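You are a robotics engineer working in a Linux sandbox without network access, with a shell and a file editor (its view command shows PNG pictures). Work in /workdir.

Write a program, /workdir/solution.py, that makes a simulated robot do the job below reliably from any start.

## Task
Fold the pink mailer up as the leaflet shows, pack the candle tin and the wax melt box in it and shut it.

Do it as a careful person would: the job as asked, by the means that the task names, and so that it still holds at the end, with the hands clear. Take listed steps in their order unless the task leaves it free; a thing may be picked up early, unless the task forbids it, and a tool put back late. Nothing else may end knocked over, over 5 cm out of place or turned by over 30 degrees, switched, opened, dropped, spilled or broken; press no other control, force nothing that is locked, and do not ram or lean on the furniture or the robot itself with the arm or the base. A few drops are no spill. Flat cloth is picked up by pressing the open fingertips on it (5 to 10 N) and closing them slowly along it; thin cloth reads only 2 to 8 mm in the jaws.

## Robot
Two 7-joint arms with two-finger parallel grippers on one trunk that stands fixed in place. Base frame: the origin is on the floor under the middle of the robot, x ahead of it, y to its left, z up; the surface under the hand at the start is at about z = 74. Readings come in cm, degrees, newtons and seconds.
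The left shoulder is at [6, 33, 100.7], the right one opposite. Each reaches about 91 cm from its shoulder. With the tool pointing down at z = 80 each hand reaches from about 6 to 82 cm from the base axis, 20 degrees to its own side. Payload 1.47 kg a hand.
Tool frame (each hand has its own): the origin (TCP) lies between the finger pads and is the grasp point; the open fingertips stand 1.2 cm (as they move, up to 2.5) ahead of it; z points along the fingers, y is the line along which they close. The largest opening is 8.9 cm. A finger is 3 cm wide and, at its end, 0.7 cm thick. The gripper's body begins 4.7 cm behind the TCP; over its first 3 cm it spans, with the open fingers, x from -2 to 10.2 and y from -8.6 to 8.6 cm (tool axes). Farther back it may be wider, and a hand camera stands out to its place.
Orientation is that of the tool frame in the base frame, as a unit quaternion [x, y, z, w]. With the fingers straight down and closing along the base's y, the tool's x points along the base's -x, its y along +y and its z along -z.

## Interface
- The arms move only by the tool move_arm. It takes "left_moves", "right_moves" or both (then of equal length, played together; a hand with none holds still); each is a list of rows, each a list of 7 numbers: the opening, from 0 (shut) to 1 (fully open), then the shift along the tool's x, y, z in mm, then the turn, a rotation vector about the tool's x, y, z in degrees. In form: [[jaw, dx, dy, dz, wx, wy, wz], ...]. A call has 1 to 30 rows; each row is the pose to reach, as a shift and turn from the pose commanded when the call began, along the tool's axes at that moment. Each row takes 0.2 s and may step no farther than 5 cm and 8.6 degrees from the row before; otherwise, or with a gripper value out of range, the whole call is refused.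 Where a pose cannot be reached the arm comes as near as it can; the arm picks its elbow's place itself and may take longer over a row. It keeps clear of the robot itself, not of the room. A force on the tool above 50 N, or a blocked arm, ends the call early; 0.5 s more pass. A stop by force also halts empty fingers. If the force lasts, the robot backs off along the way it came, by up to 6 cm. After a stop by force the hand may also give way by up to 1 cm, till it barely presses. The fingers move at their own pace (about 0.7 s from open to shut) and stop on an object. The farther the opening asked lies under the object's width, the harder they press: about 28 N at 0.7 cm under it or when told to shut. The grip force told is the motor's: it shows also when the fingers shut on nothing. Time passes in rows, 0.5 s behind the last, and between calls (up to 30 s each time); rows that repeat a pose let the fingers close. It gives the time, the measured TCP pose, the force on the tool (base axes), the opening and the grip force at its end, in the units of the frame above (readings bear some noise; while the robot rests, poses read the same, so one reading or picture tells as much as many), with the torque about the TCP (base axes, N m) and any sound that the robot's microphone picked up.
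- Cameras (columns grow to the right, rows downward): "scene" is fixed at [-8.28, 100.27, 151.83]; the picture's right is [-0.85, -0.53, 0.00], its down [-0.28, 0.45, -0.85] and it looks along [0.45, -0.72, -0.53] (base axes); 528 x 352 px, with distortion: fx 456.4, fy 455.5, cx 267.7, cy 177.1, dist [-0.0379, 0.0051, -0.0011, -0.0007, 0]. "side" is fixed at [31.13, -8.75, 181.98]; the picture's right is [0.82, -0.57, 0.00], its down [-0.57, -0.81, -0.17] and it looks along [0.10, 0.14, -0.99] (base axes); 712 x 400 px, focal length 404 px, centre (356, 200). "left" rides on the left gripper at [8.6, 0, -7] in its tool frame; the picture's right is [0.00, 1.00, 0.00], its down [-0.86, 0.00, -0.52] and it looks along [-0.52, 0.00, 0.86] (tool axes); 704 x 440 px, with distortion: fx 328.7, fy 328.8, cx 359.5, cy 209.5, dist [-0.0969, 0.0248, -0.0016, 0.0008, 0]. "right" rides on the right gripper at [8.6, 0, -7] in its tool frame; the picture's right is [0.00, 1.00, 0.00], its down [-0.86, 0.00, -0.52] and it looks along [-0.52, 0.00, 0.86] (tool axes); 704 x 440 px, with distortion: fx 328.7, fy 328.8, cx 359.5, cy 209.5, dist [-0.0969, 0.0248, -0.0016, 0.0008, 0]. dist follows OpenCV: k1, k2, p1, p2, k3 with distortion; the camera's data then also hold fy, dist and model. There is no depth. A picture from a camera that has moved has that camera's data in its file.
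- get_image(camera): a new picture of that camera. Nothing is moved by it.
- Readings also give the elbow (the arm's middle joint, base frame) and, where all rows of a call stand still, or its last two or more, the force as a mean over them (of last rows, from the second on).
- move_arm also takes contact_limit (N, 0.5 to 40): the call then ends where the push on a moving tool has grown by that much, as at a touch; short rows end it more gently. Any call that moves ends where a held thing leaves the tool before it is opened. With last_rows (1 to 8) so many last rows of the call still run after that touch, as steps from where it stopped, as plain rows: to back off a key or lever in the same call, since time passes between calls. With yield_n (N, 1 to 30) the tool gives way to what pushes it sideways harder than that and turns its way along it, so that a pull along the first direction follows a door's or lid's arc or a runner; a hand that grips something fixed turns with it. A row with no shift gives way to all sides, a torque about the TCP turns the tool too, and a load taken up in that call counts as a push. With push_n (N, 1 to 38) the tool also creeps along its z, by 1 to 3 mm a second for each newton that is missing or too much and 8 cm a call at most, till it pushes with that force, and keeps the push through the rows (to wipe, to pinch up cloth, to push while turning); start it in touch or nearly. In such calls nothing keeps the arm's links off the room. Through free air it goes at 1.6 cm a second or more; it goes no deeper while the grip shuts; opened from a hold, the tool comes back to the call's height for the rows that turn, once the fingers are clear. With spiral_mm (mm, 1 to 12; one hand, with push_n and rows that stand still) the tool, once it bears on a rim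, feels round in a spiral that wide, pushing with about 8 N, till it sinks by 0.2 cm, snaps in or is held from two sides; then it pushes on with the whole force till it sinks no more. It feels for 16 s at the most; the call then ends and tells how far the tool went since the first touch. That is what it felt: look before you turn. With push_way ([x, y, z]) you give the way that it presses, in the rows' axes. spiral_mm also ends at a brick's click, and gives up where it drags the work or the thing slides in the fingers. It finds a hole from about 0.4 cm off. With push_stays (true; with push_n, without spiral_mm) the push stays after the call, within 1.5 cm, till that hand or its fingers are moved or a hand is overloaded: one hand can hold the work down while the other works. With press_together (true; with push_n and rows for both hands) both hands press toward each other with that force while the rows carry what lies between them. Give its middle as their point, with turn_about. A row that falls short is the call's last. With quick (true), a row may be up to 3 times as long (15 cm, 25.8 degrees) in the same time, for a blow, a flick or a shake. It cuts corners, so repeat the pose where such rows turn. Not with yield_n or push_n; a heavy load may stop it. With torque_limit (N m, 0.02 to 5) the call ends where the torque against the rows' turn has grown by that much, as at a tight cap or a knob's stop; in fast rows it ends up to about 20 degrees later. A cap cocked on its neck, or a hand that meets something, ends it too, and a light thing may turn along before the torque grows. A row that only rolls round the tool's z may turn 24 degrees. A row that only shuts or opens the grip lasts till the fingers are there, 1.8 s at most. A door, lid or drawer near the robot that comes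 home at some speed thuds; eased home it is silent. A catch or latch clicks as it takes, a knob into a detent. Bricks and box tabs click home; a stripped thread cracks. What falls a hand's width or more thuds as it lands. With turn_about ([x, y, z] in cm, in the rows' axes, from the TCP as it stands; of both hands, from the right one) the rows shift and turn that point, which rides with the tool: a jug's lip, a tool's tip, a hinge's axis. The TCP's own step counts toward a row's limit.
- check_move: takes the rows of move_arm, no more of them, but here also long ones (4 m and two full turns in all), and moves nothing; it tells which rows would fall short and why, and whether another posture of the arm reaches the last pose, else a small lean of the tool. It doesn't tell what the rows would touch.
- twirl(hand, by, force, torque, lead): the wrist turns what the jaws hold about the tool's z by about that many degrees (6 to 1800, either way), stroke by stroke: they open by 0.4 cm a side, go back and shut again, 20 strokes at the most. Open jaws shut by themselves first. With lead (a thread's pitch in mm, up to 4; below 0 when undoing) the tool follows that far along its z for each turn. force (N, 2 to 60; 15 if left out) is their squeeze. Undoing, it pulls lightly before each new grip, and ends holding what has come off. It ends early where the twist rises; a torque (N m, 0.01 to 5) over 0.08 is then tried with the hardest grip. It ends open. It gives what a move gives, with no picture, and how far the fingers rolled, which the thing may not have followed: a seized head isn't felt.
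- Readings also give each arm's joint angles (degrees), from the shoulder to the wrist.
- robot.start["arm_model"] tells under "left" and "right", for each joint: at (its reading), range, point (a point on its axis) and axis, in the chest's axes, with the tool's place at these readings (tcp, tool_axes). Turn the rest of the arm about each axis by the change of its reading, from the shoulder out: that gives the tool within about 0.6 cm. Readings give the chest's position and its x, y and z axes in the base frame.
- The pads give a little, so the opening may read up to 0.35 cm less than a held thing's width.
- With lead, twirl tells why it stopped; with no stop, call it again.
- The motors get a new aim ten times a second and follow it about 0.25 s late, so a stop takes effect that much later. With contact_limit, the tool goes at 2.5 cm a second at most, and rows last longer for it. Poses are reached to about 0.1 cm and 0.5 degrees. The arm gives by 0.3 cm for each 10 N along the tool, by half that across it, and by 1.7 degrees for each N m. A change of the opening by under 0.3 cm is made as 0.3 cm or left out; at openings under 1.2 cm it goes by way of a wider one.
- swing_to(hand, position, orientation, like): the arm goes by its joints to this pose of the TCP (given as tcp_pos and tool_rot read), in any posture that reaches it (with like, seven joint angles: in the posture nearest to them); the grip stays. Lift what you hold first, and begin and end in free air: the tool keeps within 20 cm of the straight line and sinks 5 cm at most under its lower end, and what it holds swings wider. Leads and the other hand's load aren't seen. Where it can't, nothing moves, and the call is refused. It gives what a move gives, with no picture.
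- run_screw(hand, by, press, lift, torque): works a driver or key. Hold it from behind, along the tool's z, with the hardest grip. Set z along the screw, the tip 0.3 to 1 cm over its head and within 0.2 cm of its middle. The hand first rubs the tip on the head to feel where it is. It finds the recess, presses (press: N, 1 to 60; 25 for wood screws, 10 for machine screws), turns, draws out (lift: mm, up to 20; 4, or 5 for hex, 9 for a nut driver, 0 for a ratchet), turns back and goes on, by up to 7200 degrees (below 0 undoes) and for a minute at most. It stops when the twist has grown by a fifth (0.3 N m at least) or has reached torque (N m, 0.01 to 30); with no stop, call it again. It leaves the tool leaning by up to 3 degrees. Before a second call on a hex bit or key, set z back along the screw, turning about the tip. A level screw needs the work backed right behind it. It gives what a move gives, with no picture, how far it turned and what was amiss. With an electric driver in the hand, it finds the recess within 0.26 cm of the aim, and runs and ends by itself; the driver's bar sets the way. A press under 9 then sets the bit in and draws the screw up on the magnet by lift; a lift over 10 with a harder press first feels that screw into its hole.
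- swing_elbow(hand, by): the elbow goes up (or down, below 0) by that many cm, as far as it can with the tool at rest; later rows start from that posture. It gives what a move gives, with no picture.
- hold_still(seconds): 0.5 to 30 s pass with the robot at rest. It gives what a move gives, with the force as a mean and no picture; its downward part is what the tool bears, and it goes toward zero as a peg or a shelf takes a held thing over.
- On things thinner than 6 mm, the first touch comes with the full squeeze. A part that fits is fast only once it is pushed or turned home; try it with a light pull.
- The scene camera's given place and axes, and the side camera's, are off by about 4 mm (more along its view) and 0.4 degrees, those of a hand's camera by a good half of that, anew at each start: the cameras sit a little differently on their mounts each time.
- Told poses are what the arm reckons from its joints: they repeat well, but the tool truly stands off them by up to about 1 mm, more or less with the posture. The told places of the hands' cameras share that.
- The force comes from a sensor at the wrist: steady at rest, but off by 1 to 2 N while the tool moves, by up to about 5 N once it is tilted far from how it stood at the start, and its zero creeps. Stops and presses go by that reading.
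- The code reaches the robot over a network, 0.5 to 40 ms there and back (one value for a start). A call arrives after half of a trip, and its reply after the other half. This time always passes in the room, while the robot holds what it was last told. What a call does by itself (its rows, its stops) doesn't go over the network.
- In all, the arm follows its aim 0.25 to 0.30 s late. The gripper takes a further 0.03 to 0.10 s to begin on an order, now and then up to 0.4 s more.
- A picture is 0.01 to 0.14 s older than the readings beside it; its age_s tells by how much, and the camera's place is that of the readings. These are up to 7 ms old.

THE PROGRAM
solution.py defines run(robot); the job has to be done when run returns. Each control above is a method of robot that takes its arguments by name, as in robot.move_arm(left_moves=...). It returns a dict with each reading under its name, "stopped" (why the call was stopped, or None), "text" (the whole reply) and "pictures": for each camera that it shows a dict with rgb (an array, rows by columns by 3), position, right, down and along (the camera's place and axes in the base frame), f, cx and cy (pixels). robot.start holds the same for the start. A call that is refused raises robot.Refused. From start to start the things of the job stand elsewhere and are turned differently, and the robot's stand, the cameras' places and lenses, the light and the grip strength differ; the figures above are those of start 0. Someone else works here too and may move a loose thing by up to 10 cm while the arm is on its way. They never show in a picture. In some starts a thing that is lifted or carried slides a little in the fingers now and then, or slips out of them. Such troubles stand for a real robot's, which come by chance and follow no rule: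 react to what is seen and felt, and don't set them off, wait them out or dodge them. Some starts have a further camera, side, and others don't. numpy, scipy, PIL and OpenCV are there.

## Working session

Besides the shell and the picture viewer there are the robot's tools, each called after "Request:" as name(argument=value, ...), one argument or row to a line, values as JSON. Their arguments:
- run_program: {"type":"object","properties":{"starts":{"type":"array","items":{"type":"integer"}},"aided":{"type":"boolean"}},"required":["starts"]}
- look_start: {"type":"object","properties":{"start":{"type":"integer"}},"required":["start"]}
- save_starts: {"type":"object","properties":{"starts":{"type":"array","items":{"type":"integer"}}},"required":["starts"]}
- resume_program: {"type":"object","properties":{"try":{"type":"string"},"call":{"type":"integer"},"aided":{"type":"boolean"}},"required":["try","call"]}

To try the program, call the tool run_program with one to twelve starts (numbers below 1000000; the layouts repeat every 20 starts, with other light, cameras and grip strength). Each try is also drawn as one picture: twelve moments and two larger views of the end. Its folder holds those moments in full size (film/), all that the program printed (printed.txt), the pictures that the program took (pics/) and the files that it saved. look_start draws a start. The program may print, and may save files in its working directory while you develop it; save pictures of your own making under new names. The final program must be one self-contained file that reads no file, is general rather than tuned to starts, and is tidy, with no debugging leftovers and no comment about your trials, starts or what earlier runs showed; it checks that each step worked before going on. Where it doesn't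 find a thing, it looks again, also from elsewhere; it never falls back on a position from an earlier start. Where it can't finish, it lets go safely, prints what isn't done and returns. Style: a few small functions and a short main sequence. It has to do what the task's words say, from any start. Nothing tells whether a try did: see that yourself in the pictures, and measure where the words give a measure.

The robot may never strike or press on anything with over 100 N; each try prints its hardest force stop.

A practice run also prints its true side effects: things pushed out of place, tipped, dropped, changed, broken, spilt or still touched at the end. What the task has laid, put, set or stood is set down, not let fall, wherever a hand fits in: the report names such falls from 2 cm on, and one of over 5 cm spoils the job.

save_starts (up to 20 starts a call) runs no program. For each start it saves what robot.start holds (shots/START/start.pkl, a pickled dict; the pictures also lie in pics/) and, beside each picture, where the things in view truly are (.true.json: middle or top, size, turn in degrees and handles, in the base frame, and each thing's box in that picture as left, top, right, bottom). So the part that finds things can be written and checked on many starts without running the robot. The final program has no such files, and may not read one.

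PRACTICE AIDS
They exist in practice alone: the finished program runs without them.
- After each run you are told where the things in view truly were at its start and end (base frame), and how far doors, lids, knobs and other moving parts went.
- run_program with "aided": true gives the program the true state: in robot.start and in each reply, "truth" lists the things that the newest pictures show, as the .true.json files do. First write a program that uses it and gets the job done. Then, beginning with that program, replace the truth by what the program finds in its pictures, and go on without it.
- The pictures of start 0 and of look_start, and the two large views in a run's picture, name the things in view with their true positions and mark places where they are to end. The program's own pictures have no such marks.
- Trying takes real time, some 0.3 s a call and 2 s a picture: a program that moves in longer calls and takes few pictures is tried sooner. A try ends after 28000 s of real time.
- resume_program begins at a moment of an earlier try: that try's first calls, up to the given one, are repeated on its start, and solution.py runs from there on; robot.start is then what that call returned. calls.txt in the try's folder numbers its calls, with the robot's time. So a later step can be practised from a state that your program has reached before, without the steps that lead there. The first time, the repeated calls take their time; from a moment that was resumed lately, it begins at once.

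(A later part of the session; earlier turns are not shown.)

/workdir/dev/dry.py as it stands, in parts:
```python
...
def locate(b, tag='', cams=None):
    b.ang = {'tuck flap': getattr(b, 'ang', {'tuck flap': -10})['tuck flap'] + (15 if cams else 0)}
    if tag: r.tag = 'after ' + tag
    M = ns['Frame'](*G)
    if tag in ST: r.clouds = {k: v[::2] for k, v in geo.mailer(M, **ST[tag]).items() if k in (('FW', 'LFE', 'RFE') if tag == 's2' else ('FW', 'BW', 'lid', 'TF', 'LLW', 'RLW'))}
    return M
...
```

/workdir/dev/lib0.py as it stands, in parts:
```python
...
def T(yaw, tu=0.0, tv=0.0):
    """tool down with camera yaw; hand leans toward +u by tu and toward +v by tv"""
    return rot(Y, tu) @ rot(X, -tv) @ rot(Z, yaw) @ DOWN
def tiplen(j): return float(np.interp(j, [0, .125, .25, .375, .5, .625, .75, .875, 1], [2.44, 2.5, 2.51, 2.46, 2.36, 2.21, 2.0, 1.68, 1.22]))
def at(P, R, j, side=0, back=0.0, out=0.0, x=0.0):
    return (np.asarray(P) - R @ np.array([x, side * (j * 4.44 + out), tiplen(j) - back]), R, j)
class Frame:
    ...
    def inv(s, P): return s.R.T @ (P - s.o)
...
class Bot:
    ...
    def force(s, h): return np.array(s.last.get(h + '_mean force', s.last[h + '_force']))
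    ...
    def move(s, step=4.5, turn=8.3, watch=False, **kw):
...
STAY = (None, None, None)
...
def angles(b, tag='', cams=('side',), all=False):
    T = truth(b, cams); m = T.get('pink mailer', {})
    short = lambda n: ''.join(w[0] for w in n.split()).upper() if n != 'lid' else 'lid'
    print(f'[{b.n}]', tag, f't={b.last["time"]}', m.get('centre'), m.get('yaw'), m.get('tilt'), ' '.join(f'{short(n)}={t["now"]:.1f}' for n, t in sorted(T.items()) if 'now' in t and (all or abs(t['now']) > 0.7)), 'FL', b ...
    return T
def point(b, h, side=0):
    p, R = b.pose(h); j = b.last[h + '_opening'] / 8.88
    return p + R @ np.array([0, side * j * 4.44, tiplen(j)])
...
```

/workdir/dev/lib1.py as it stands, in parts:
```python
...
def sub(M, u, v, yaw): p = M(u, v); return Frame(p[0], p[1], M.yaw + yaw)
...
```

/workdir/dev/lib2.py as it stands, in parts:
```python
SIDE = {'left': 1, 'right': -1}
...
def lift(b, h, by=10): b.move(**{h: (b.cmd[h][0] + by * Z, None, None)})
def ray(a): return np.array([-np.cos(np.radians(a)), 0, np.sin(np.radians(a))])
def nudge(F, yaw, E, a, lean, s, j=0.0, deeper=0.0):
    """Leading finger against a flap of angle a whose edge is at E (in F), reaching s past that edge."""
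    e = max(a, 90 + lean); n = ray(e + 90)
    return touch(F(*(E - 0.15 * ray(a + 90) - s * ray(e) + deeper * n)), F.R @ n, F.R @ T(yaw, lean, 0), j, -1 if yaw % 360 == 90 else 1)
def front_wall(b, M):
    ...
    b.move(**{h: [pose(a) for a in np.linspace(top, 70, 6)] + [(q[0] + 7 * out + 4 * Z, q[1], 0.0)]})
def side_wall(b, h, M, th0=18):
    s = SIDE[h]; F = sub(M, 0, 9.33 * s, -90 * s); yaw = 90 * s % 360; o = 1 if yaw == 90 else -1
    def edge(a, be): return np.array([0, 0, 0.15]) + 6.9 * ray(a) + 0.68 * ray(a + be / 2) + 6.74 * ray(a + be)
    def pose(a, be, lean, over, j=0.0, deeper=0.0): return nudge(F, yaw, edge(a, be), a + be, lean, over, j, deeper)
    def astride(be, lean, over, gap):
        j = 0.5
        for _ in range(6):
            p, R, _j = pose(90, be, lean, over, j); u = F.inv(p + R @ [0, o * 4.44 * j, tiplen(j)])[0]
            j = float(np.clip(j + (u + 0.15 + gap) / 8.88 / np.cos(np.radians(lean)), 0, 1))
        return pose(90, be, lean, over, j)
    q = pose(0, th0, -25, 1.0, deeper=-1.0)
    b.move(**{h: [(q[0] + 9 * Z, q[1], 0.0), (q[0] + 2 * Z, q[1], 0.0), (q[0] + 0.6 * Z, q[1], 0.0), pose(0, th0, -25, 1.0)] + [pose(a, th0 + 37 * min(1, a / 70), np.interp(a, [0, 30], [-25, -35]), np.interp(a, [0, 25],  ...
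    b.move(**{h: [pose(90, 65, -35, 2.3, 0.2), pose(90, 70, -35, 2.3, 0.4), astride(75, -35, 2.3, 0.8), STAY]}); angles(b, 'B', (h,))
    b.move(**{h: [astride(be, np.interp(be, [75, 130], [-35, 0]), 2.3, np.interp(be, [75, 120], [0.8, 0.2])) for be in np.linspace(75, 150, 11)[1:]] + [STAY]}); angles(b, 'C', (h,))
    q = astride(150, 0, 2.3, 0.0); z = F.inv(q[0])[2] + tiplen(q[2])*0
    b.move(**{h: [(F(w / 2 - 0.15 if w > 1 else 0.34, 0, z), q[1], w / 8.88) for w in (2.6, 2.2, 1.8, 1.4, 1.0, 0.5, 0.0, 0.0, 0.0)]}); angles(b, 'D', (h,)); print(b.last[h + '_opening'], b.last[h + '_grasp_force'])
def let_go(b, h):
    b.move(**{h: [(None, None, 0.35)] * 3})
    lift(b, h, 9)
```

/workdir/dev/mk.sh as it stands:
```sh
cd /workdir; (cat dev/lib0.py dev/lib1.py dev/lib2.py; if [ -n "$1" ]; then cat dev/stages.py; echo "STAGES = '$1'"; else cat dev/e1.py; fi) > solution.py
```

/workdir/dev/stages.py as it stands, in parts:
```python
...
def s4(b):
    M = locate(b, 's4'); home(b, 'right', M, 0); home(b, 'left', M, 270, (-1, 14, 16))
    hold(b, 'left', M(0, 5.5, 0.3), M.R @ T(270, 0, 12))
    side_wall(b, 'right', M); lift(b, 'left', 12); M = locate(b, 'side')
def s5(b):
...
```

```bash
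cd /workdir
python3 - <<'E'
import re
s=open('dev/lib2.py').read()
i=s.index('def side_wall'); j=s.index('def let_go')
new='''def side_wall(b, h, M, th0=18):
    s = SIDE[h]; F = sub(M, 0, 9.33 * s, -90 * s); yaw = 90 * s % 360; o = 1 if yaw == 90 else -1
    def edge(a, be): return np.array([0, 0, 0.15]) + 6.9 * ray(a) + 0.68 * ray(a + max(min(12, be / 4), be - 102)) + 6.74 * ray(a + be)
    def pose(a, be, lean, over, j=0.0, deeper=0.0): return nudge(F, yaw, edge(a, be), a + be, lean, over, j, deeper)
    def astride(be, lean, over, gap):
        j = 0.5
        for _ in range(6):
            p, R, _j = pose(90, be, lean, over, j); u = F.inv(p + R @ [0, o * 4.44 * j, tiplen(j)])[0]
            j = float(np.clip(j + (u + 0.15 + gap) / 8.88 / np.cos(np.radians(lean)), 0, 1))
        return pose(90, be, lean, over, j)
    q = pose(0, th0, -25, 1.0, deeper=-1.0)
    b.move(**{h: [(q[0] + 9 * Z, q[1], 0.0), (q[0] + 2 * Z, q[1], 0.0), (q[0] + 0.6 * Z, q[1], 0.0), pose(0, th0, -25, 1.0)] + [pose(a, th0 + 42 * min(1, a / 70), np.interp(a, [0, 30], [-25, -35]), np.interp(a, [0, 25], [1.0, 2.3]), np.interp(a, [30, 70], [0, 0.72]), deeper=0.15) for a in [*np.arange(3, 24, 3), *np.linspace(24, 90, 10)]] + [STAY]}); angles(b, 'A', (h,))
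    P = lambda be: astride(be, np.interp(be, [75, 135], [-35, 0]), 2.3, np.interp(be, [65, 90], [0.8, 0.0]))
    b.move(**{h: [P(be) for be in np.linspace(68, 110, 7)] + [STAY]}); angles(b, 'B', (h,))
    b.move(**{h: [P(be) for be in np.linspace(110, 150, 7)[1:]] + [STAY]}); angles(b, 'C', (h,))
    q = astride(150, 0, 2.3, 0.0); z = F.inv(q[0])[2]; print(q[2] * 8.88, z)
    b.move(**{h: [(F(w / 2 - 0.15 if w > 1 else 0.34, 0, z), q[1], w / 8.88) for w in (2.6, 2.2, 1.8, 1.4, 1.0, 0.5, 0.0, 0.0, 0.0)]}); angles(b, 'D', (h,)); print(b.last[h + '_opening'], b.last[h + '_grasp_force'])
'''
open('dev/lib2.py','w').write(s[:i]+new+s[j:])
E
sh dev/mk.sh 4; sed -n 120,128p runs/045_start19/calls.txt | cut -c1-150; cat dev/dry.py dev/fake.py dev/geo.py dev/kin.py
```

```text
120 262.4 s move_arm
121 267.9 s hold_still
122 270.1 s move_arm
123 271.4 s move_arm
124 271.4 s get_image
125 271.5 s get_image
126 272.3 s move_arm
127 275.6 s move_arm
128 276.6 s move_arm
import sys, os; sys.path.insert(0, '/workdir/dev'); os.chdir('/tmp')
from fake import Fake
import numpy as np
src = open('/workdir/solution.py').read(); ns = {}; exec(src, ns)
r = Fake(int(sys.argv[1]) if len(sys.argv) > 1 else 19); G = [float(a) for a in sys.argv[2:5]] or [41, 10, 0]
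import geo
ST = {'s2': dict(FW=82), 'BW': dict(FW=82, BW=81), 's3': dict(FW=82, BW=81), 's4': dict(FW=82, BW=81, FE=80, BE=80)}
def locate(b, tag='', cams=None):
    b.ang = {'tuck flap': getattr(b, 'ang', {'tuck flap': -10})['tuck flap'] + (15 if cams else 0)}
    if tag: r.tag = 'after ' + tag
    M = ns['Frame'](*G)
    if tag in ST: r.clouds = {k: v[::2] for k, v in geo.mailer(M, **ST[tag]).items() if k in (('FW', 'LFE', 'RFE') if tag == 's2' else ('FW', 'BW', 'lid', 'TF', 'LLW', 'RLW'))}
    return M
def bear(b, h, force, reach=1.5): return b.cmd[h][0] - 0.7 * ns['Z'], -1.0 * ns['Z']
ns.update(locate=locate, bear=bear, angles=lambda b, tag='', *a, **k: setattr(r, 'tag', 'after ' + tag), print=lambda *a, **k: None, FAKE=r)
ns['run'](r); print('time', r.t)
"""Offline stand-in for the robot: IK reach check and hand-hand clearance."""
import sys, pickle, numpy as np
sys.path.insert(0, '/workdir/dev')
from scipy.spatial.transform import Rotation as Rot
from kin import Arm
import geo
import os; VERB = os.environ.get('V')
class Fake:
    class Refused(Exception): pass
    def __init__(s, start=19):
        S = pickle.load(open(f'/workdir/shots/{start}/start.pkl', 'rb')); s.start = S; s.t = 0.0; s.n = 0; s.clouds = None; s.skip = ('tip', 'fin')
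        s.arm = {h: Arm(h) for h in ('left', 'right')}; s.q = {h: np.radians(S[h + '_joint angles']) for h in s.arm}
        s.cmd = {h: (np.array(S[h + '_tcp_pos'], float), Rot.from_quat(S[h + '_tool_rot']).as_matrix(), 1.0) for h in s.arm}; s.tag = ''
    def reply(s, stopped=None):
        r = {'time': round(s.t, 1), 'stopped': stopped, 'text': ''}
        for h, (p, R, j) in s.cmd.items():
            r.update({h + '_tcp_pos': p, h + '_tool_rot': Rot.from_matrix(R).as_quat(), h + '_force': [0, 0, 0], h + '_moment': [0, 0, 0], h + '_opening': max(0.3, j * 8.88), h + '_grasp_force': 20, h + '_joint angles': np.degrees(s.q[h])})
        return r
    def hold_still(s, seconds): s.t += seconds; return s.reply()
    def swing_to(s, hand, position, orientation, like):
        s.cmd[hand] = (np.array(position), Rot.from_quat(orientation).as_matrix(), s.cmd[hand][2]); s.t += 2.5
        s.q[hand], e = s.arm[hand].ik(*s.cmd[hand][:2], np.radians(like), 80)
        if e > 0.1: print('   ! swing', s.tag, hand, e)
        return s.reply()
    def move_arm(s, **kw):
        s.n += 1; c0 = dict(s.cmd); rows = {h: kw[h + '_moves'] for h in s.arm if h + '_moves' in kw}; N = len(next(iter(rows.values()))); s.t += 0.2 * N + 0.5
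        worst = {h: (0, 0) for h in rows}; lim = {h: (99, 0) for h in rows}; near = (99,); nearm = (99,)
        for i in range(N):
            for h in rows:
                r = rows[h][i]; p0, R0, _ = c0[h]; a = s.arm[h]
                s.cmd[h] = (p0 + R0 @ np.array(r[1:4]) / 10, R0 @ Rot.from_rotvec(np.radians(r[4:])).as_matrix(), r[0])
                s.q[h], e = a.ik(*s.cmd[h][:2], s.q[h], 25); worst[h] = max(worst[h], (e, i))
                m = np.degrees(np.minimum(s.q[h] - a.lim[:, 0], a.lim[:, 1] - s.q[h])); lim[h] = min(lim[h], (m.min(), int(m.argmin()) + 1))
            if i % 2 == 0 or i == N - 1:
                if np.linalg.norm(s.cmd['left'][0] - s.cmd['right'][0]) < 45:
                    near = min(near, geo.dist(s.cmd['left'], {'o': np.vstack(list(geo.hand_pts(s.cmd['right']).values()))[::3]})[0][:2])
                for h in rows:
                    if s.clouds is not None: nearm = min(nearm, geo.dist(s.cmd[h], s.clouds, s.skip)[0])
        msg = [f'{h} UNREACH {e:.1f}@{i}' for h, (e, i) in worst.items() if e > 0.1] + [f'{h} j{j} margin {m:.0f}' for h, (m, j) in lim.items() if m < 6]
        if near[0] < 4: msg.append(f'hands {near[0]:.1f} {near[1]}')
        if nearm[0] < 1.0: msg.append(f'card {nearm[0]:.1f} {nearm[1:]}')
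        if VERB: msg.append(' '.join(str(np.degrees(s.q[h]).round().astype(int)) for h in rows))
        if msg: print(f'   !{s.n} {s.tag} t={s.t:.0f}', '; '.join(msg))
        if 'contact_limit' in kw: s.cmd = {h: ((c0[h][0] + s.cmd[h][0]) / 2, *s.cmd[h][1:]) for h in c0}
        return s.reply('touch' if 'contact_limit' in kw else None)
import numpy as np, sys
sys.path.insert(0, '/workdir/dev')
from lib0 import rot, T, at, tiplen, Frame, X, Y, Z
def hand_boxes(j):
    g = 4.44 * j; t = tiplen(j); B = {}
    for s in (1, -1):
        y = lambda a, b: tuple(sorted((s * a, s * b)))
        B[f'tip{s}'] = ((-1.55, 1.55), y(g, g + .7), (t - .8, t))
        B[f'fin{s}'] = ((-1.55, 1.55), y(g, g + 1.3), (t - 4, t - .8))
        B[f'mid{s}'] = ((-.7, .7), y(g + .3, g + 3.0), (t - 5.6, t - 4.0))
        B[f'link{s}'] = ((-.7, .7), y(g * .5, min(g + 4.8, 8.8)), (t - 7.4, t - 5.4))
    B['palm'] = ((-2.3, 2.3), (-4.7, 4.7), (-8, -4.4)); B['palm2'] = ((-3.3, 3.3), (-4.7, 4.7), (-12, -8))
    B['back'] = ((-5.6, -3), (-1.6, 1.6), (-11.5, -7.7)); B['cam'] = ((7.6, 10.8), (-1.5, 1.5), (-9.5, -6.0))
    B['brk'] = ((3, 9), (-.8, .8), (-10.5, -8.2)); B['flange'] = ((-3.7, 3.7), (-3.7, 3.7), (-18, -12)); B['wrist'] = ((-4.6, 4.6), (-4.6, 4.6), (-32, -18))
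    return {k: np.array(v, float) for k, v in B.items()}
def hand_pts(pose):
    p, R, j = pose; out = {}
    for k, b in hand_boxes(j).items():
        g = np.stack(np.meshgrid(*[np.linspace(a, c, max(2, int((c - a) / .7) + 1)) for a, c in b]), -1).reshape(-1, 3)
        out[k] = p + g @ R.T
    return out
def dist(pose, clouds, skip=()):
    p, R, j = pose; res = []
    for k, b in hand_boxes(j).items():
        if k.startswith(tuple(skip)) and skip: continue
        for n, P in clouds.items():
            q = np.abs((P - p) @ R - b.mean(1)) - (b[:, 1] - b[:, 0]) / 2
            res.append((float((np.linalg.norm(np.maximum(q, 0), axis=1) + np.minimum(q.max(1), 0)).min()), k, n))
    return sorted(res)
def fill(poly, res=.4):
    import cv2
    poly = np.array(poly, float); lo, hi = poly.min(0), poly.max(0)
    g = np.stack(np.meshgrid(np.arange(lo[0], hi[0] + res, res), np.arange(lo[1], hi[1] + res, res)), -1).reshape(-1, 2)
    c = poly.astype(np.float32); g = g[[cv2.pointPolygonTest(c, (float(a), float(b)), False) >= 0 for a, b in g]]
    e = [a + (b - a) * t for a, b in zip(poly, np.roll(poly, -1, 0)) for t in np.linspace(0, 1, int(np.linalg.norm(b - a) / .25) + 2)]
    return np.c_[np.vstack([g, e]), np.full(len(g) + len(e), .15)]
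rect = lambda a, b, c, d: [(a, c), (b, c), (b, d), (a, d)]
PAN = {'base': (None, None, None, rect(-5.65, 5.65, -9.33, 9.33)),
       'FW': ('base', (-5.65, 0), Y, rect(-12.5, -5.65, -9, 9)), 'BW': ('base', (5.65, 0), -Y, rect(5.65, 12.55, -9, 9)),
       'lid': ('BW', (12.55, 0), -Y, rect(12.55, 23.51, -8.2, 8.2)), 'TF': ('lid', (23.51, 0), -Y, [(23.51, -7.75), (28.5, -7.75), (29.75, -6), (29.75, 6), (28.5, 7.75), (23.51, 7.75)])}
for n, s in (('L', 1), ('R', -1)):
    m = lambda P: [(u, s * v) for u, v in P]
    ear = [(5.95, 9), (12.3, 9), (12.1, 11.8), (10.7, 14.2), (5.95, 14.2)]
    PAN[n + 'FE'] = ('FW', (0, 9 * s), s * X, m([(-u, v) for u, v in ear])); PAN[n + 'BE'] = ('BW', (0, 9 * s), s * X, m(ear))
    PAN[n + 'OW'] = ('base', (0, 9.33 * s), s * X, m(rect(-5.8, 5.8, 9.33, 16.23))); PAN[n + 'WT'] = (n + 'OW', (0, 16.23 * s), s * X, m(rect(-5.6, 5.6, 16.23, 16.91)))
    PAN[n + 'IW'] = (n + 'WT', (0, 16.91 * s), s * X, m([(-5.4, 16.91), (5.4, 16.91), (5.05, 23.65), (-5.05, 23.65)]))
    PAN[n + 'LW'] = ('lid', (0, 8.2 * s), s * X, m([(12.8, 8.2), (22.8, 8.2), (20.8, 14.2), (17.6, 14.2), (14.9, 11.8)]))
PTS = {k: fill(v[3]) for k, v in PAN.items()}
def mailer(M, **ang):
    F = {'base': (np.eye(3), np.zeros(3))}; out = {}
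    for k, (par, o, ax, _) in PAN.items():
        if par:
            Q = rot(ax, ang.get(k, ang.get(k[1:], 0) if len(k) == 3 and k[0] in 'LR' else 0)); o = np.array([*o, .15]); R, t = F[par]; F[k] = (R @ Q, t + R @ (o - Q @ o))
        R, t = F[k]; out[k] = M.o + (PTS[k] @ R.T + t) @ M.R.T
    return out
def report(pose, clouds, skip=('tip',), n=3, other=None):
    c = dict(clouds)
    if other is not None: c.update({'o.' + k: v for k, v in hand_pts(other).items()})
    low = sorted((float(v[:, 2].min() - 74), k, 'table') for k, v in hand_pts(pose).items() if not k.startswith(('tip', 'fin')))
    return ' '.join(f'{k}/{m}={d:.1f}' for d, k, m in sorted(dist(pose, c, skip) + low[:1])[:n])
import numpy as np, pickle
from scipy.spatial.transform import Rotation as Rot
S0 = pickle.load(open('/workdir/shots/9/start.pkl', 'rb'))
class Arm:
    def __init__(s, h):
        m = S0['arm_model'][h]; s.q0 = np.radians(m['at']); s.lim = np.radians(m['range']); c = np.array([0, 0, 100.7])
        s.p = np.array(m['point']) + c; s.a = np.array(m['axis']); s.tcp = np.array(m['tcp']) + c; s.R = np.array(m['tool_axes']).T
    def fk(s, q):
        R = np.eye(3); t = np.zeros(3); P = []; A = []
        for i in range(7):
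            P.append(R @ s.p[i] + t); A.append(R @ s.a[i])
            Q = Rot.from_rotvec(s.a[i] * (q[i] - s.q0[i])).as_matrix()
            t = t + R @ (s.p[i] - Q @ s.p[i]); R = R @ Q
        return R @ s.tcp + t, R @ s.R, np.array(P), np.array(A)
    def ik(s, p, R, q, it=60):
        q = q.copy()
        for k in range(it):
            t, Q, P, A = s.fk(q)
            e = np.r_[p - t, 20 * Rot.from_matrix(R @ Q.T).as_rotvec()]
            if np.linalg.norm(e) < 0.02: break
            J = np.vstack([np.cross(A, t - P).T, 20 * A.T]); e *= min(1, 8 / np.linalg.norm(e))
            for _ in range(3):
                d = J.T @ np.linalg.solve(J @ J.T + 1.0 * np.eye(6), e)
                bad = ((q + d < s.lim[:, 0]) | (q + d > s.lim[:, 1]))
                if not bad.any(): break
                J = J * ~bad
            q = np.clip(q + d, s.lim[:, 0], s.lim[:, 1])
        t, Q, P, A = s.fk(q)
        return q, np.linalg.norm(np.r_[p - t, 20 * Rot.from_matrix(R @ Q.T).as_rotvec()])
if __name__ == '__main__':
    for h in ('left', 'right'):
        a = Arm(h); q = a.q0.copy()
        best = max((np.linalg.norm(a.fk(np.r_[q[:3], np.radians(e), q[4:]])[2][4] - a.p[0]), e) for e in range(-3, 60))
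        print(h, 'max', best, 'min', np.linalg.norm(a.fk(np.r_[q[:3], np.radians(181), q[4:]])[2][4] - a.p[0]))
    print(Arm('left').fk(np.radians([43,-51,-3,181,-27,38,-26]))[:3], Arm('right').fk(np.radians([45,74,-28,22,48,118,-144]))[:3])
```

Request:
resume_program(
  try="045_start19",
  call=124,
  aided=true,
)

```text
start 19: the program ran to its end; ended at 296 s after 18 calls; force stops 0; side effects: mailer right side is still touched; mailer right inner is still touched; picture: runs/046_start19/film.png
truly, at the start (base frame, cm): pink mailer middle [42.1, 11.2, 74.1], turned -82.0 degrees; candle tin middle [33.5, -20.5, 75.3], turned -38.0 degrees; pink mailer inside top [42.5, 11.2, 74.3], turned -82.0 degrees; wax melt box middle [53.2, -18.7, 75.0], turned -15.0 degrees; grooved post middle [48.7, -44.0, 80.8], turned -90.0 degrees; lantern roof middle [59.9, -38.0, 76.7], turned -90.0 degrees; grooved post middle [44.2, -44.0, 80.8], turned -90.0 degrees; grooved post middle [39.7, -44.0, 80.8], turned -90.0 degrees; pink mailer left outer wall middle [40.3, 23.8, 74.1], turned to -0.0 degrees (shut 90.0, open 0.0); red pillar candle middle [35.9, -34.0, 77.5], turned 90.0 degrees; pink mailer left wall top middle [39.8, 27.6, 74.1], turned to 0.0 degrees (shut 90.0, open 0.0); pink mailer left back ear middle [49.4, 23.8, 74.1], turned to 0.0 degrees (shut 90.0, open 0.0); pink mailer left front ear middle [31.6, 21.3, 74.1], turned to -0.0 degrees (shut 90.0, open 0.0); pink mailer left inner wall middle [39.2, 31.3, 74.1], turned to 0.0 degrees (shut 90.0, open 0.0); pink mailer back wall middle [51.2, 12.5, 74.1], turned to -0.0 degrees (shut 90.0, open 0.0); post holder middle [41.9, -44.0, 75.2], turned -90.0 degrees
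truly, at the end (base frame, cm): pink mailer middle [39.8, 8.4, 74.2], turned -90.0 degrees; candle tin middle [33.5, -20.5, 75.3], turned -38.0 degrees; pink mailer inside top [40.2, 8.4, 74.3], turned -90.0 degrees; wax melt box middle [53.2, -18.7, 75.0], turned -15.0 degrees; pink mailer right wall top middle [39.9, -0.8, 81.4], turned to 26.3 degrees (shut 90.0, open 0.0); pink mailer right inner wall middle [39.9, 1.4, 79.0], turned to 116.6 degrees (shut 90.0, open 0.0); pink mailer right outer wall middle [39.9, -1.0, 77.6], turned to 89.7 degrees (shut 90.0, open 0.0); pink mailer right front ear middle [35.9, -0.7, 78.0], turned to 89.4 degrees (shut 90.0, open 0.0); pink mailer right back ear middle [44.3, -0.6, 78.1], turned to 89.4 degrees (shut 90.0, open 0.0); pink mailer front wall middle [33.4, 8.3, 77.5], turned to 76.3 degrees (shut 90.0, open 0.0); pink mailer right lid wing middle [49.6, -2.3, 85.9], turned to 0.3 degrees (shut 90.0, open 0.0); pink mailer back wall middle [46.6, 8.4, 77.4], turned to 70.7 degrees (shut 90.0, open 0.0); pink mailer left lid wing middle [49.4, 19.2, 85.9], turned to 0.2 degrees (shut 90.0, open 0.0); pink mailer left front ear middle [35.7, 17.9, 78.0], turned to 77.3 degrees (shut 90.0, open 0.0); pink mailer left back ear middle [44.2, 17.9, 78.1], turned to 77.7 degrees (shut 90.0, open 0.0); pink mailer lid middle [49.5, 8.4, 85.9], turned to 0.8 degrees (shut 90.0, open 0.0)
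truly, parts that move: pink mailer left outer wall turns from 90 (shut) to 0 (open) degrees: -0 at the start, -0.1 to 0.1 on the way, 0.1 at the end; pink mailer left wall top turns from 90 (shut) to 0 (open) degrees: 0 at the start, -1 to 0.3 on the way, -0.8 at the end; pink mailer left back ear turns from 90 (shut) to 0 (open) degrees: 0 at the start, -1.1 to 134.4 on the way, 77.7 at the end; pink mailer left front ear turns from 90 (shut) to 0 (open) degrees: -0 at the start, -5.7 to 135.3 on the way, 77.3 at the end; pink mailer left inner wall turns from 90 (shut) to 0 (open) degrees: 0 at the start, 0 to 44.1 on the way, 17.6 at the end; pink mailer back wall turns from 90 (shut) to 0 (open) degrees: -0 at the start, -0 to 136.9 on the way, 70.7 at the end; pink mailer right back ear turns from 90 (shut) to 0 (open) degrees: 0 at the start, -3.2 to 133.5 on the way, 89.4 at the end; pink mailer right wall top turns from 90 (shut) to 0 (open) degrees: 0 at the start, -1 to 26.3 on the way, 26.3 at the end
[1] s4 t=271.4 [39.7, 8.8, 74.2] -90.0 0 BW=71.2 FW=76.3 LBE=77.7 LFE=78.8 lid=0.9 RBE=76.9 RFE=78.3 RIW=15.7 RWT=1.1 TF=1.6 FL [0.4 0.4 0.4] FR [-0.3  0.7 -0.2]
[10] A t=288.3 [39.8, 8.8, 74.1] -90.0 0 BW=70.4 FW=76.3 LBE=77.7 LFE=78.8 LWT=-0.8 RBE=85.7 RFE=86.6 RIW=62.3 ROW=80.5 RWT=12.9 FL [ 0.  -0.1 12.5] FR [0.1 0.4 1.3]
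[12] B t=290.4 [39.8, 8.8, 74.1] -90.0 0 BW=70.4 FW=76.3 LBE=77.7 LFE=78.8 LWT=-0.8 RBE=89.4 RFE=89.4 RIW=98.9 ROW=89.6 RWT=10.5 FL [ 0.2  0.1 12.6] FR [-1.7  0.1  0.6]
[14] C t=292.4 [39.8, 8.8, 74.1] -90.0 0 BW=70.5 FW=76.3 LBE=77.7 LFE=78.8 LWT=-0.8 RBE=92.3 RFE=93.1 RIW=121.1 ROW=91.0 RWT=16.6 FL [ 0.3  0.  12.1] FR [-3.5 -2.9 15.8]
2.917742291892296 6.364980632215264
[16] D t=294.8 [39.8, 8.7, 74.1] -90.0 0 BW=70.6 FW=76.5 LBE=77.7 LFE=77.8 LWT=-0.8 RBE=89.4 RFE=89.5 RIW=117.7 ROW=89.7 RWT=24.6 FL [ 0.31 -1.63 11.98] FR [-0.67 10.61  9.9 ]
2.88 24.7
[18] side t=296.2 [39.8, 8.4, 74.2] -90.0 0 BW=70.7 FW=76.3 LBE=77.7 LFE=77.3 lid=0.8 RBE=89.4 RFE=89.4 RIW=116.6 ROW=89.7 RWT=26.3 FL [0.1 0.7 0. ] FR [-0.2  3.9 12.4]
== stage 4 ends at call 18
```

```bash
cd /workdir && ls runs/046_start19/pics | tail -12; cat dev/vis.py
```

```text
155_scene.json
155_scene.png
165_right.json
165_right.png
167_right.json
167_right.png
169_right.json
169_right.png
171_right.json
171_right.png
173_scene.json
173_scene.png
import numpy as np, cv2, json, glob
from PIL import Image
def load(path):
    c=json.load(open(path.replace('.png','.json'))); c['rgb']=np.array(Image.open(path).convert('RGB')); return c
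def project(c,P):
    d=np.asarray(P,float)-np.array(c['position']); z=d@np.array(c['along']); x=d@np.array(c['right'])/z; y=d@np.array(c['down'])/z
    k=c.get('dist')
    if k is not None:
        r2=np.minimum(x*x+y*y,3.0); g=1+k[0]*r2+k[1]*r2*r2
        x,y=x*g+2*k[2]*x*y+k[3]*(r2+2*x*x), y*g+k[2]*(r2+2*y*y)+2*k[3]*x*y
    return np.stack([c['cx']+c['f']*x, c['cy']+c.get('fy',c['f'])*y],-1), z
def ortho(c,o,yaw,z,ur,vr,res):
    a=np.radians(yaw); eu=np.array([np.cos(a),np.sin(a),0]); ev=np.array([-np.sin(a),np.cos(a),0])
    u=np.arange(ur[1],ur[0],-res); v=np.arange(vr[1],vr[0],-res)
    P=np.array([o[0],o[1],z])+u[:,None,None]*eu+v[None,:,None]*ev
    px,zz=project(c,P); px=px.astype(np.float32); px[zz<0]=-1
    return cv2.remap(c['rgb'],px[...,0],px[...,1],cv2.INTER_CUBIC)
def grid(ims,n,scale=1):
    ims=[np.array(Image.open(i).convert('RGB')) if isinstance(i,str) else i for i in ims]
    h=max(i.shape[0] for i in ims); w=max(i.shape[1] for i in ims)
    ims=[np.pad(i,((0,h-i.shape[0]),(0,w-i.shape[1]),(0,0))) for i in ims]
    while len(ims)%n: ims.append(np.zeros_like(ims[0]))
    g=np.vstack([np.hstack(ims[r:r+n]) for r in range(0,len(ims),n)])
    if scale!=1: g=cv2.resize(g,None,fx=scale,fy=scale,interpolation=cv2.INTER_AREA if scale<1 else cv2.INTER_CUBIC)
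    return g
def save(g,p='/workdir/v/a.png'): Image.fromarray(g).save(p)
```

View /workdir/runs/046_start19/film.png

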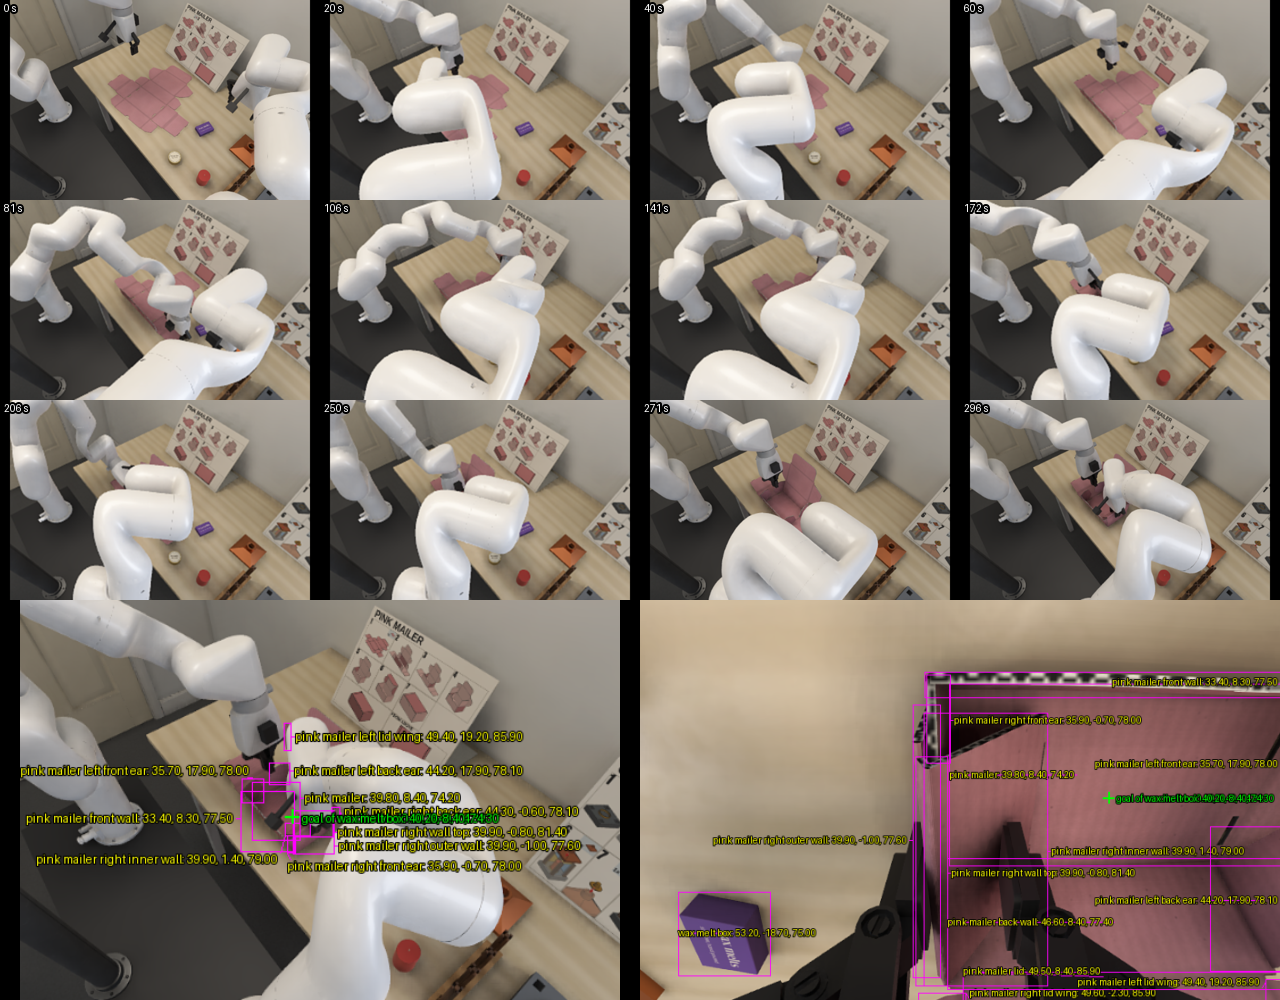

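```bash
cd /workdir && python3 - <<'E'
s=open('dev/lib2.py').read()
s=s.replace("def side_wall(b, h, M, th0=18):","""def upright(b, h, M, front, back):
    s = SIDE[h]
    def pose(t, dz):
        (u0, h0), (u1, h1) = [(5.65 + 6.45 * np.cos(a) - 2.8 * np.sin(a), 0.15 + 6.45 * np.sin(a) + 2.8 * np.cos(a)) for a in np.radians([front + t * (91 - front), back + t * (91 - back)])]
        return at(M((u1 - u0) / 2, 9.5 * s, (h0 + h1) / 2 + dz), M.R @ T(270 * s, -np.degrees((h1 - h0) / (u0 + u1)), 6 * s), min(1.0, (u0 + u1 - 0.7) / 8.88))
    b.move(**{h: [pose(0, 5), pose(0, 0.7), STAY]})
    b.move(**{h: pose(0, -1)}, contact_limit=4, step=0.2); dz = b.cmd[h][0][2] - pose(0, 0)[0][2]; print('dz', dz, b.force(h))
    b.move(**{h: [pose(t, dz - 0.2) for t in np.linspace(0, 1, 10)] + [STAY] * 2})
def side_wall(b, h, M, th0=18, other=None):""")
s=s.replace("""angles(b, 'B', (h,))
""","""angles(b, 'B', (h,))
    if other:
        b.move(**{other: [(b.cmd[other][0] + 11 * Z, None, None)]}); upright(b, other, M, 76, 71); angles(b, 'U', (h,))
""")
open('dev/lib2.py','w').write(s)
s=open('dev/stages.py').read()
s=s.replace("side_wall(b, 'right', M); lift(b, 'left', 12); M = locate(b, 'side')","side_wall(b, 'right', M, other='left'); lift(b, 'left', 8); angles(b, 'E', ('right',)); let_go(b, 'right'); M = locate(b, 'side', ('right', 'left'))")
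open('dev/stages.py','w').write(s)
E
sh dev/mk.sh 4; python3 dev/dry.py 19 39.7 8.8 0
```

```text
   !3 after s4 t=13 right j7 margin 0
   !4 after A t=15 right j1 margin 4
   !6 after B t=17 card -0.6 ('link1', 'LLW')
   !7 after B t=20 card -0.7 ('link1', 'LLW')
   !8 after B t=22 card -0.7 ('link1', 'LLW')
   !9 after U t=24 right j1 margin 0
   !10 after C t=27 right j1 margin 0
   !11 after D t=28 card 0.9 ('link1', 'LLW')
   !12 after E t=29 right j1 margin 2
time 29.500000000000004
```

Request:
resume_program(
  try="045_start19",
  call=124,
  aided=true,
)

```text
start 19: the program ran to its end; ended at 308 s after 27 calls; force stops 0; side effects: mailer right side is still touched; mailer right inner is still touched; picture: runs/047_start19/film.png
truly, at the start (base frame, cm): pink mailer middle [42.1, 11.2, 74.1], turned -82.0 degrees; candle tin middle [33.5, -20.5, 75.3], turned -38.0 degrees; pink mailer inside top [42.5, 11.2, 74.3], turned -82.0 degrees; wax melt box middle [53.2, -18.7, 75.0], turned -15.0 degrees; grooved post middle [48.7, -44.0, 80.8], turned -90.0 degrees; lantern roof middle [59.9, -38.0, 76.7], turned -90.0 degrees; grooved post middle [44.2, -44.0, 80.8], turned -90.0 degrees; grooved post middle [39.7, -44.0, 80.8], turned -90.0 degrees; pink mailer left outer wall middle [40.3, 23.8, 74.1], turned to -0.0 degrees (shut 90.0, open 0.0); red pillar candle middle [35.9, -34.0, 77.5], turned 90.0 degrees; pink mailer left wall top middle [39.8, 27.6, 74.1], turned to 0.0 degrees (shut 90.0, open 0.0); pink mailer left back ear middle [49.4, 23.8, 74.1], turned to 0.0 degrees (shut 90.0, open 0.0); pink mailer left front ear middle [31.6, 21.3, 74.1], turned to -0.0 degrees (shut 90.0, open 0.0); pink mailer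 left inner wall middle [39.2, 31.3, 74.1], turned to 0.0 degrees (shut 90.0, open 0.0); pink mailer back wall middle [51.2, 12.5, 74.1], turned to -0.0 degrees (shut 90.0, open 0.0); post holder middle [41.9, -44.0, 75.2], turned -90.0 degrees
truly, at the end (base frame, cm): pink mailer middle [37.1, 6.6, 80.2], turned -88.0 degrees; candle tin middle [33.5, -20.5, 75.3], turned -38.0 degrees; pink mailer inside top [37.6, 6.6, 80.2], turned -88.0 degrees; wax melt box middle [53.2, -18.7, 75.0], turned -15.0 degrees; pink mailer right wall top middle [40.7, -1.2, 88.6], turned to 32.0 degrees (shut 90.0, open 0.0); pink mailer right inner wall middle [39.8, 1.0, 86.4], turned to 102.1 degrees (shut 90.0, open 0.0); pink mailer right outer wall middle [39.1, -2.0, 85.4], turned to 86.0 degrees (shut 90.0, open 0.0); pink mailer right front ear middle [35.9, -1.2, 86.9], turned to 88.8 degrees (shut 90.0, open 0.0); pink mailer right back ear middle [42.3, -1.7, 83.8], turned to 88.8 degrees (shut 90.0, open 0.0); pink mailer left front ear middle [35.1, 17.1, 82.7], turned to 72.0 degrees (shut 90.0, open 0.0); pink mailer right lid wing middle [49.5, -1.7, 90.1], turned to 0.3 degrees (shut 90.0, open 0.0); pink mailer left lid wing middle [48.7, 19.2, 85.2], turned to -1.0 degrees (shut 90.0, open 0.0); pink mailer front wall middle [33.3, 7.7, 85.8], turned to 83.2 degrees (shut 90.0, open 0.0); pink mailer left back ear middle [41.6, 16.5, 79.5], turned to 74.8 degrees (shut 90.0, open 0.0); pink mailer back wall middle [44.1, 6.9, 80.5], turned to 83.0 degrees (shut 90.0, open 0.0); pink mailer lid middle [49.1, 8.8, 87.6], turned to -1.1 degrees (shut 90.0, open 0.0)
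truly, parts that move: pink mailer left outer wall turns from 90 (shut) to 0 (open) degrees: -0 at the start, -0 to 0.1 on the way, 0.1 at the end; pink mailer left wall top turns from 90 (shut) to 0 (open) degrees: 0 at the start, -0.9 to 0 on the way, -0.8 at the end; pink mailer left back ear turns from 90 (shut) to 0 (open) degrees: 0 at the start, 0 to 77.7 on the way, 74.8 at the end; pink mailer left front ear turns from 90 (shut) to 0 (open) degrees: -0 at the start, -0 to 79 on the way, 72 at the end; pink mailer left inner wall turns from 90 (shut) to 0 (open) degrees: 0 at the start, 0 to 17.6 on the way, 17.6 at the end; pink mailer back wall turns from 90 (shut) to 0 (open) degrees: -0 at the start, -0 to 83.2 on the way, 83 at the end; pink mailer right inner wall turns from 90 (shut) to 0 (open) degrees: 15.7 at the start, 15.7 to 136.5 on the way, 102.1 at the end; pink mailer right wall top turns from 90 (shut) to 0 (open) degrees: 1.1 at the start, 1.1 to 56.7 on the way, 32 at the end
[1] s4 t=271.4 [39.7, 8.8, 74.2] -90.0 0 BW=71.2 FW=76.3 LBE=77.7 LFE=78.8 lid=0.9 RBE=76.9 RFE=78.3 RIW=15.7 RWT=1.1 TF=1.6 FL [0.4 0.4 0.4] FR [-0.3  0.7 -0.2]
[10] A t=288.2 [39.8, 8.8, 74.1] -90.0 0 BW=70.4 FW=76.2 LBE=77.7 LFE=78.6 LWT=-0.8 RBE=85.4 RFE=86.4 RIW=63.4 ROW=79.9 RWT=13.0 FL [-0.1  0.2 13. ] FR [0.1 0.3 1.4]
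[12] B t=291.2 [39.8, 8.8, 74.1] -90.0 0 BW=70.4 FW=76.2 LBE=77.7 LFE=78.6 LWT=-0.8 RBE=90.6 RFE=90.0 RIW=98.7 ROW=90.3 RWT=9.8 FL [ 0.   0.6 13.2] FR [-0.4 -0.3  2.1]
dz 0.04373255837168699 [0.3 1.  0.9]
[17] U t=298.6 [39.7, 8.9, 74.1] -90.0 0 BW=82.7 FW=91.5 LBE=77.3 LFE=77.7 LLW=-1.0 RBE=89.5 RFE=89.5 RIW=100.2 ROW=89.7 RWT=9.3 FL [0.36 0.64 4.05] FR [-0.2   0.4   1.27]
[19] C t=300.6 [39.8, 8.9, 74.1] -90.0 0 BW=82.8 FW=91.4 LBE=77.1 LFE=77.5 LLW=-1.0 RBE=89.9 RFE=89.9 RIW=136.5 ROW=90.3 RWT=10.8 FL [0.1 0.5 4.2] FR [0.8 1.8 2.4]
2.917742291892296 6.364980632215264
[21] D t=304.0 [39.7, 8.5, 74.1] -90.0 0 FW=91.3 LBE=74.8 LFE=72.0 LLW=-1.0 LWT=-0.8 RBE=90.0 RFE=90.1 RIW=125.2 ROW=90.5 RWT=51.4 FL [0.17 0.24 4.46] FR [-1.18 -0.51  4.13]
1.04 27.5
[23] E t=304.9 [39.7, 8.7, 74.2] -90.0 0 BW=83.2 FW=91.3 LBE=74.8 LFE=72.0 LLW=-1.0 lid=-1.2 RBE=90.0 RFE=89.9 RIW=122.7 ROW=90.4 RWT=56.7 FL [-0.3  0.6  0.3] FR [0.  0.2 1.2]
[27] side t=308.1 [37.1, 6.6, 80.2] -88.0 30 BW=83.0 FW=83.2 LBE=74.8 LFE=72.0 LLW=-1.0 lid=-1.1 RBE=88.8 RFE=88.8 RIW=102.1 ROW=86.0 RWT=32.0 FL [-0.2  0.4  0.1] FR [-0.2  0.4 -0.4]
== stage 4 ends at call 27
```

```bash
cd /workdir
python3 - <<'E'
s=open('dev/lib2.py').read()
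i=s.index('def upright'); j=s.index('def let_go')
new='''def upright(b, h, M, front, back):
    s = SIDE[h]
    def pose(t, dz):
        (u0, h0), (u1, h1) = [(5.65 + 5.5 * np.cos(a) - 4.4 * np.sin(a), 0.15 + 5.5 * np.sin(a) + 4.4 * np.cos(a)) for a in np.radians([front + t * (91 - front), back + t * (91 - back)])]
        return at(M((u1 - u0) / 2, 9.7 * s, (h0 + h1) / 2 + dz), M.R @ T(270 * s, -2, 6 * s), min(1.0, (u0 + u1 - 1.1) / 8.88))
    b.move(**{h: [pose(0, 5), pose(0, 0.7), STAY]})
    b.move(**{h: pose(0, -1)}, contact_limit=4, step=0.2); dz = b.cmd[h][0][2] - pose(0, 0)[0][2]; print('dz', dz, b.force(h))
    b.move(**{h: [pose(t, dz - 0.25) for t in np.linspace(0, 1, 10)] + [STAY] * 2})
def side_wall(b, h, M, th0=18, other=None):
    s = SIDE[h]; F = sub(M, 1.2, 9.33 * s, -90 * s); yaw = 90 * s % 360; o = 1 if yaw == 90 else -1
    def edge(a, be): return np.array([0, 0, 0.15]) + 6.9 * ray(a) + 0.68 * ray(a + max(min(12, be / 4), be - 130)) + 6.74 * ray(a + be)
    def pose(a, be, lean, over, j=0.0, deeper=0.0): return nudge(F, yaw, edge(a, be), a + be, lean, over, j, deeper, -s * np.interp(a, [15, 70], [0, 25]))
    def astride(be, lean, over, gap):
        j = 0.5
        for _ in range(6):
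            p, R, _j = pose(90, be, lean, over, j); u = min(F.inv(p + R @ [x, o * 4.44 * j, tiplen(j)])[0] * -1 for x in (-1.55, 1.55)) * -1
            j = float(np.clip(j + (u + 0.15 + gap) / 8.88 / np.cos(np.radians(lean)), 0, 1))
        return pose(90, be, lean, over, j)
    q = pose(0, th0, -25, 1.0, deeper=-1.0)
    b.move(**{h: [(q[0] + 9 * Z, q[1], 0.0), (q[0] + 2 * Z, q[1], 0.0), (q[0] + 0.6 * Z, q[1], 0.0), pose(0, th0, -25, 1.0)] + [pose(a, th0 + 42 * min(1, a / 70), np.interp(a, [0, 30], [-25, -35]), np.interp(a, [0, 25], [1.0, 2.5]), np.interp(a, [30, 70], [0, 0.72]), deeper=0.15) for a in [*np.arange(3, 24, 3), *np.linspace(24, 90, 10)]] + [STAY]})
    P = lambda be: astride(be, np.interp(be, [75, 135], [-35, 0]), 2.5, np.interp(be, [65, 90], [0.8, 0.0]))
    b.move(**{h: [P(be) for be in np.linspace(68, 110, 7)] + [STAY]}); angles(b, 'B', (h,))
    if other:
        b.move(**{other: [(b.cmd[other][0] + 11 * Z, None, None)]}); upright(b, other, M, 76, 71); angles(b, 'U', (h,))
    q = P(150); tip = F.inv(q[0] + q[1] @ [0, 0, tiplen(q[2])]); print(q[2] * 8.88, tip)
    b.move(**{h: [P(be) for be in np.linspace(110, 150, 7)[1:]] + [at(F(w / 2 - 0.15, 0, z), q[1], w / 8.88) for w, z in zip(np.linspace(q[2] * 8.88, 1.3, 7), np.linspace(tip[2], 2.6, 7))] + [STAY]}); angles(b, 'D', (h,)); print(b.last[h + '_opening'], b.last[h + '_grasp_force'])
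    for n in (15, 25):
        b.move(**{h: [STAY] * 8}, push_n=n, push_way=list(q[1].T @ -Z)); angles(b, 'P', (h,)); print(F.inv(point(b, h)), b.last[h + '_opening'], b.last[h + '_grasp_force'])
    b.move(**{h: [(None, None, 0.0)] * 3}); angles(b, 'Q', (h,)); print(F.inv(point(b, h)), b.last[h + '_opening'], b.last[h + '_grasp_force'])
'''
s=s[:i]+new+s[j:]
s=s.replace("def nudge(F, yaw, E, a, lean, s, j=0.0, deeper=0.0):","def nudge(F, yaw, E, a, lean, s, j=0.0, deeper=0.0, pitch=0.0):").replace("F.R @ n, F.R @ T(yaw, lean, 0), j,","F.R @ n, F.R @ T(yaw, lean, pitch), j,")
s=s.replace("""    b.move(**{h: [(None, None, 0.35)] * 3})
    lift(b, h, 9)""","""    b.move(**{h: [(b.cmd[h][0] + 0.6 * Z, None, 0.35)] * 3}); angles(b, 'R', (h,))""")
open('dev/lib2.py','w').write(s)
s=open('dev/stages.py').read()
s=s.replace("angles(b, 'E', ('right',)); let_go(b, 'right'); M = locate(b, 'side', ('right', 'left'))","let_go(b, 'right')")
open('dev/stages.py','w').write(s)
E
sh dev/mk.sh 4; V=1 python3 dev/dry.py 19 39.7 8.8 0
```

```text
   !1 after s4 t=6 [ 27   5   0 150  29  22  90]
   !2 after s4 t=7 [ 27   8   0 150  33  20  86]
   !3 after s4 t=13 right j7 margin 0; [ 156  -21 -109  158   23  -30 -159]
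   !4 after s4 t=15 right UNREACH 4.4@7; right j7 margin 3; [ 168   -8 -116  153   40  -13 -172]
   !5 after B t=16 [ 27 -11  -3 148  16  39 102]
   !6 after B t=17 card 0.4 ('link1', 'LLW'); [ 24  -9  -3 152   8  33 104]
   !7 after B t=20 card 0.1 ('link1', 'LLW'); [ 25  -6  -3 153   9  30 103]
   !8 after B t=22 card 0.2 ('link1', 'LLW'); [ 25  -6  -3 153   9  29 103]
   !9 after U t=26 right j1 margin 1; [ 174  -23 -126  135  -77   37  -70]
   !10 after D t=28 right j1 margin 1; [ 174  -23 -126  135  -77   37  -70]
   !11 after P t=30 right j1 margin 1; [ 174  -23 -126  135  -77   37  -70]
   !12 after P t=31 right j1 margin 1; [ 174  -23 -126  135  -77   37  -70]
   !13 after Q t=32 [ 24 -18  -3 148   6  45 107]
   !14 after Q t=33 right j1 margin 2; [ 173  -22 -125  135  -75   36  -72]
time 33.00000000000001
```

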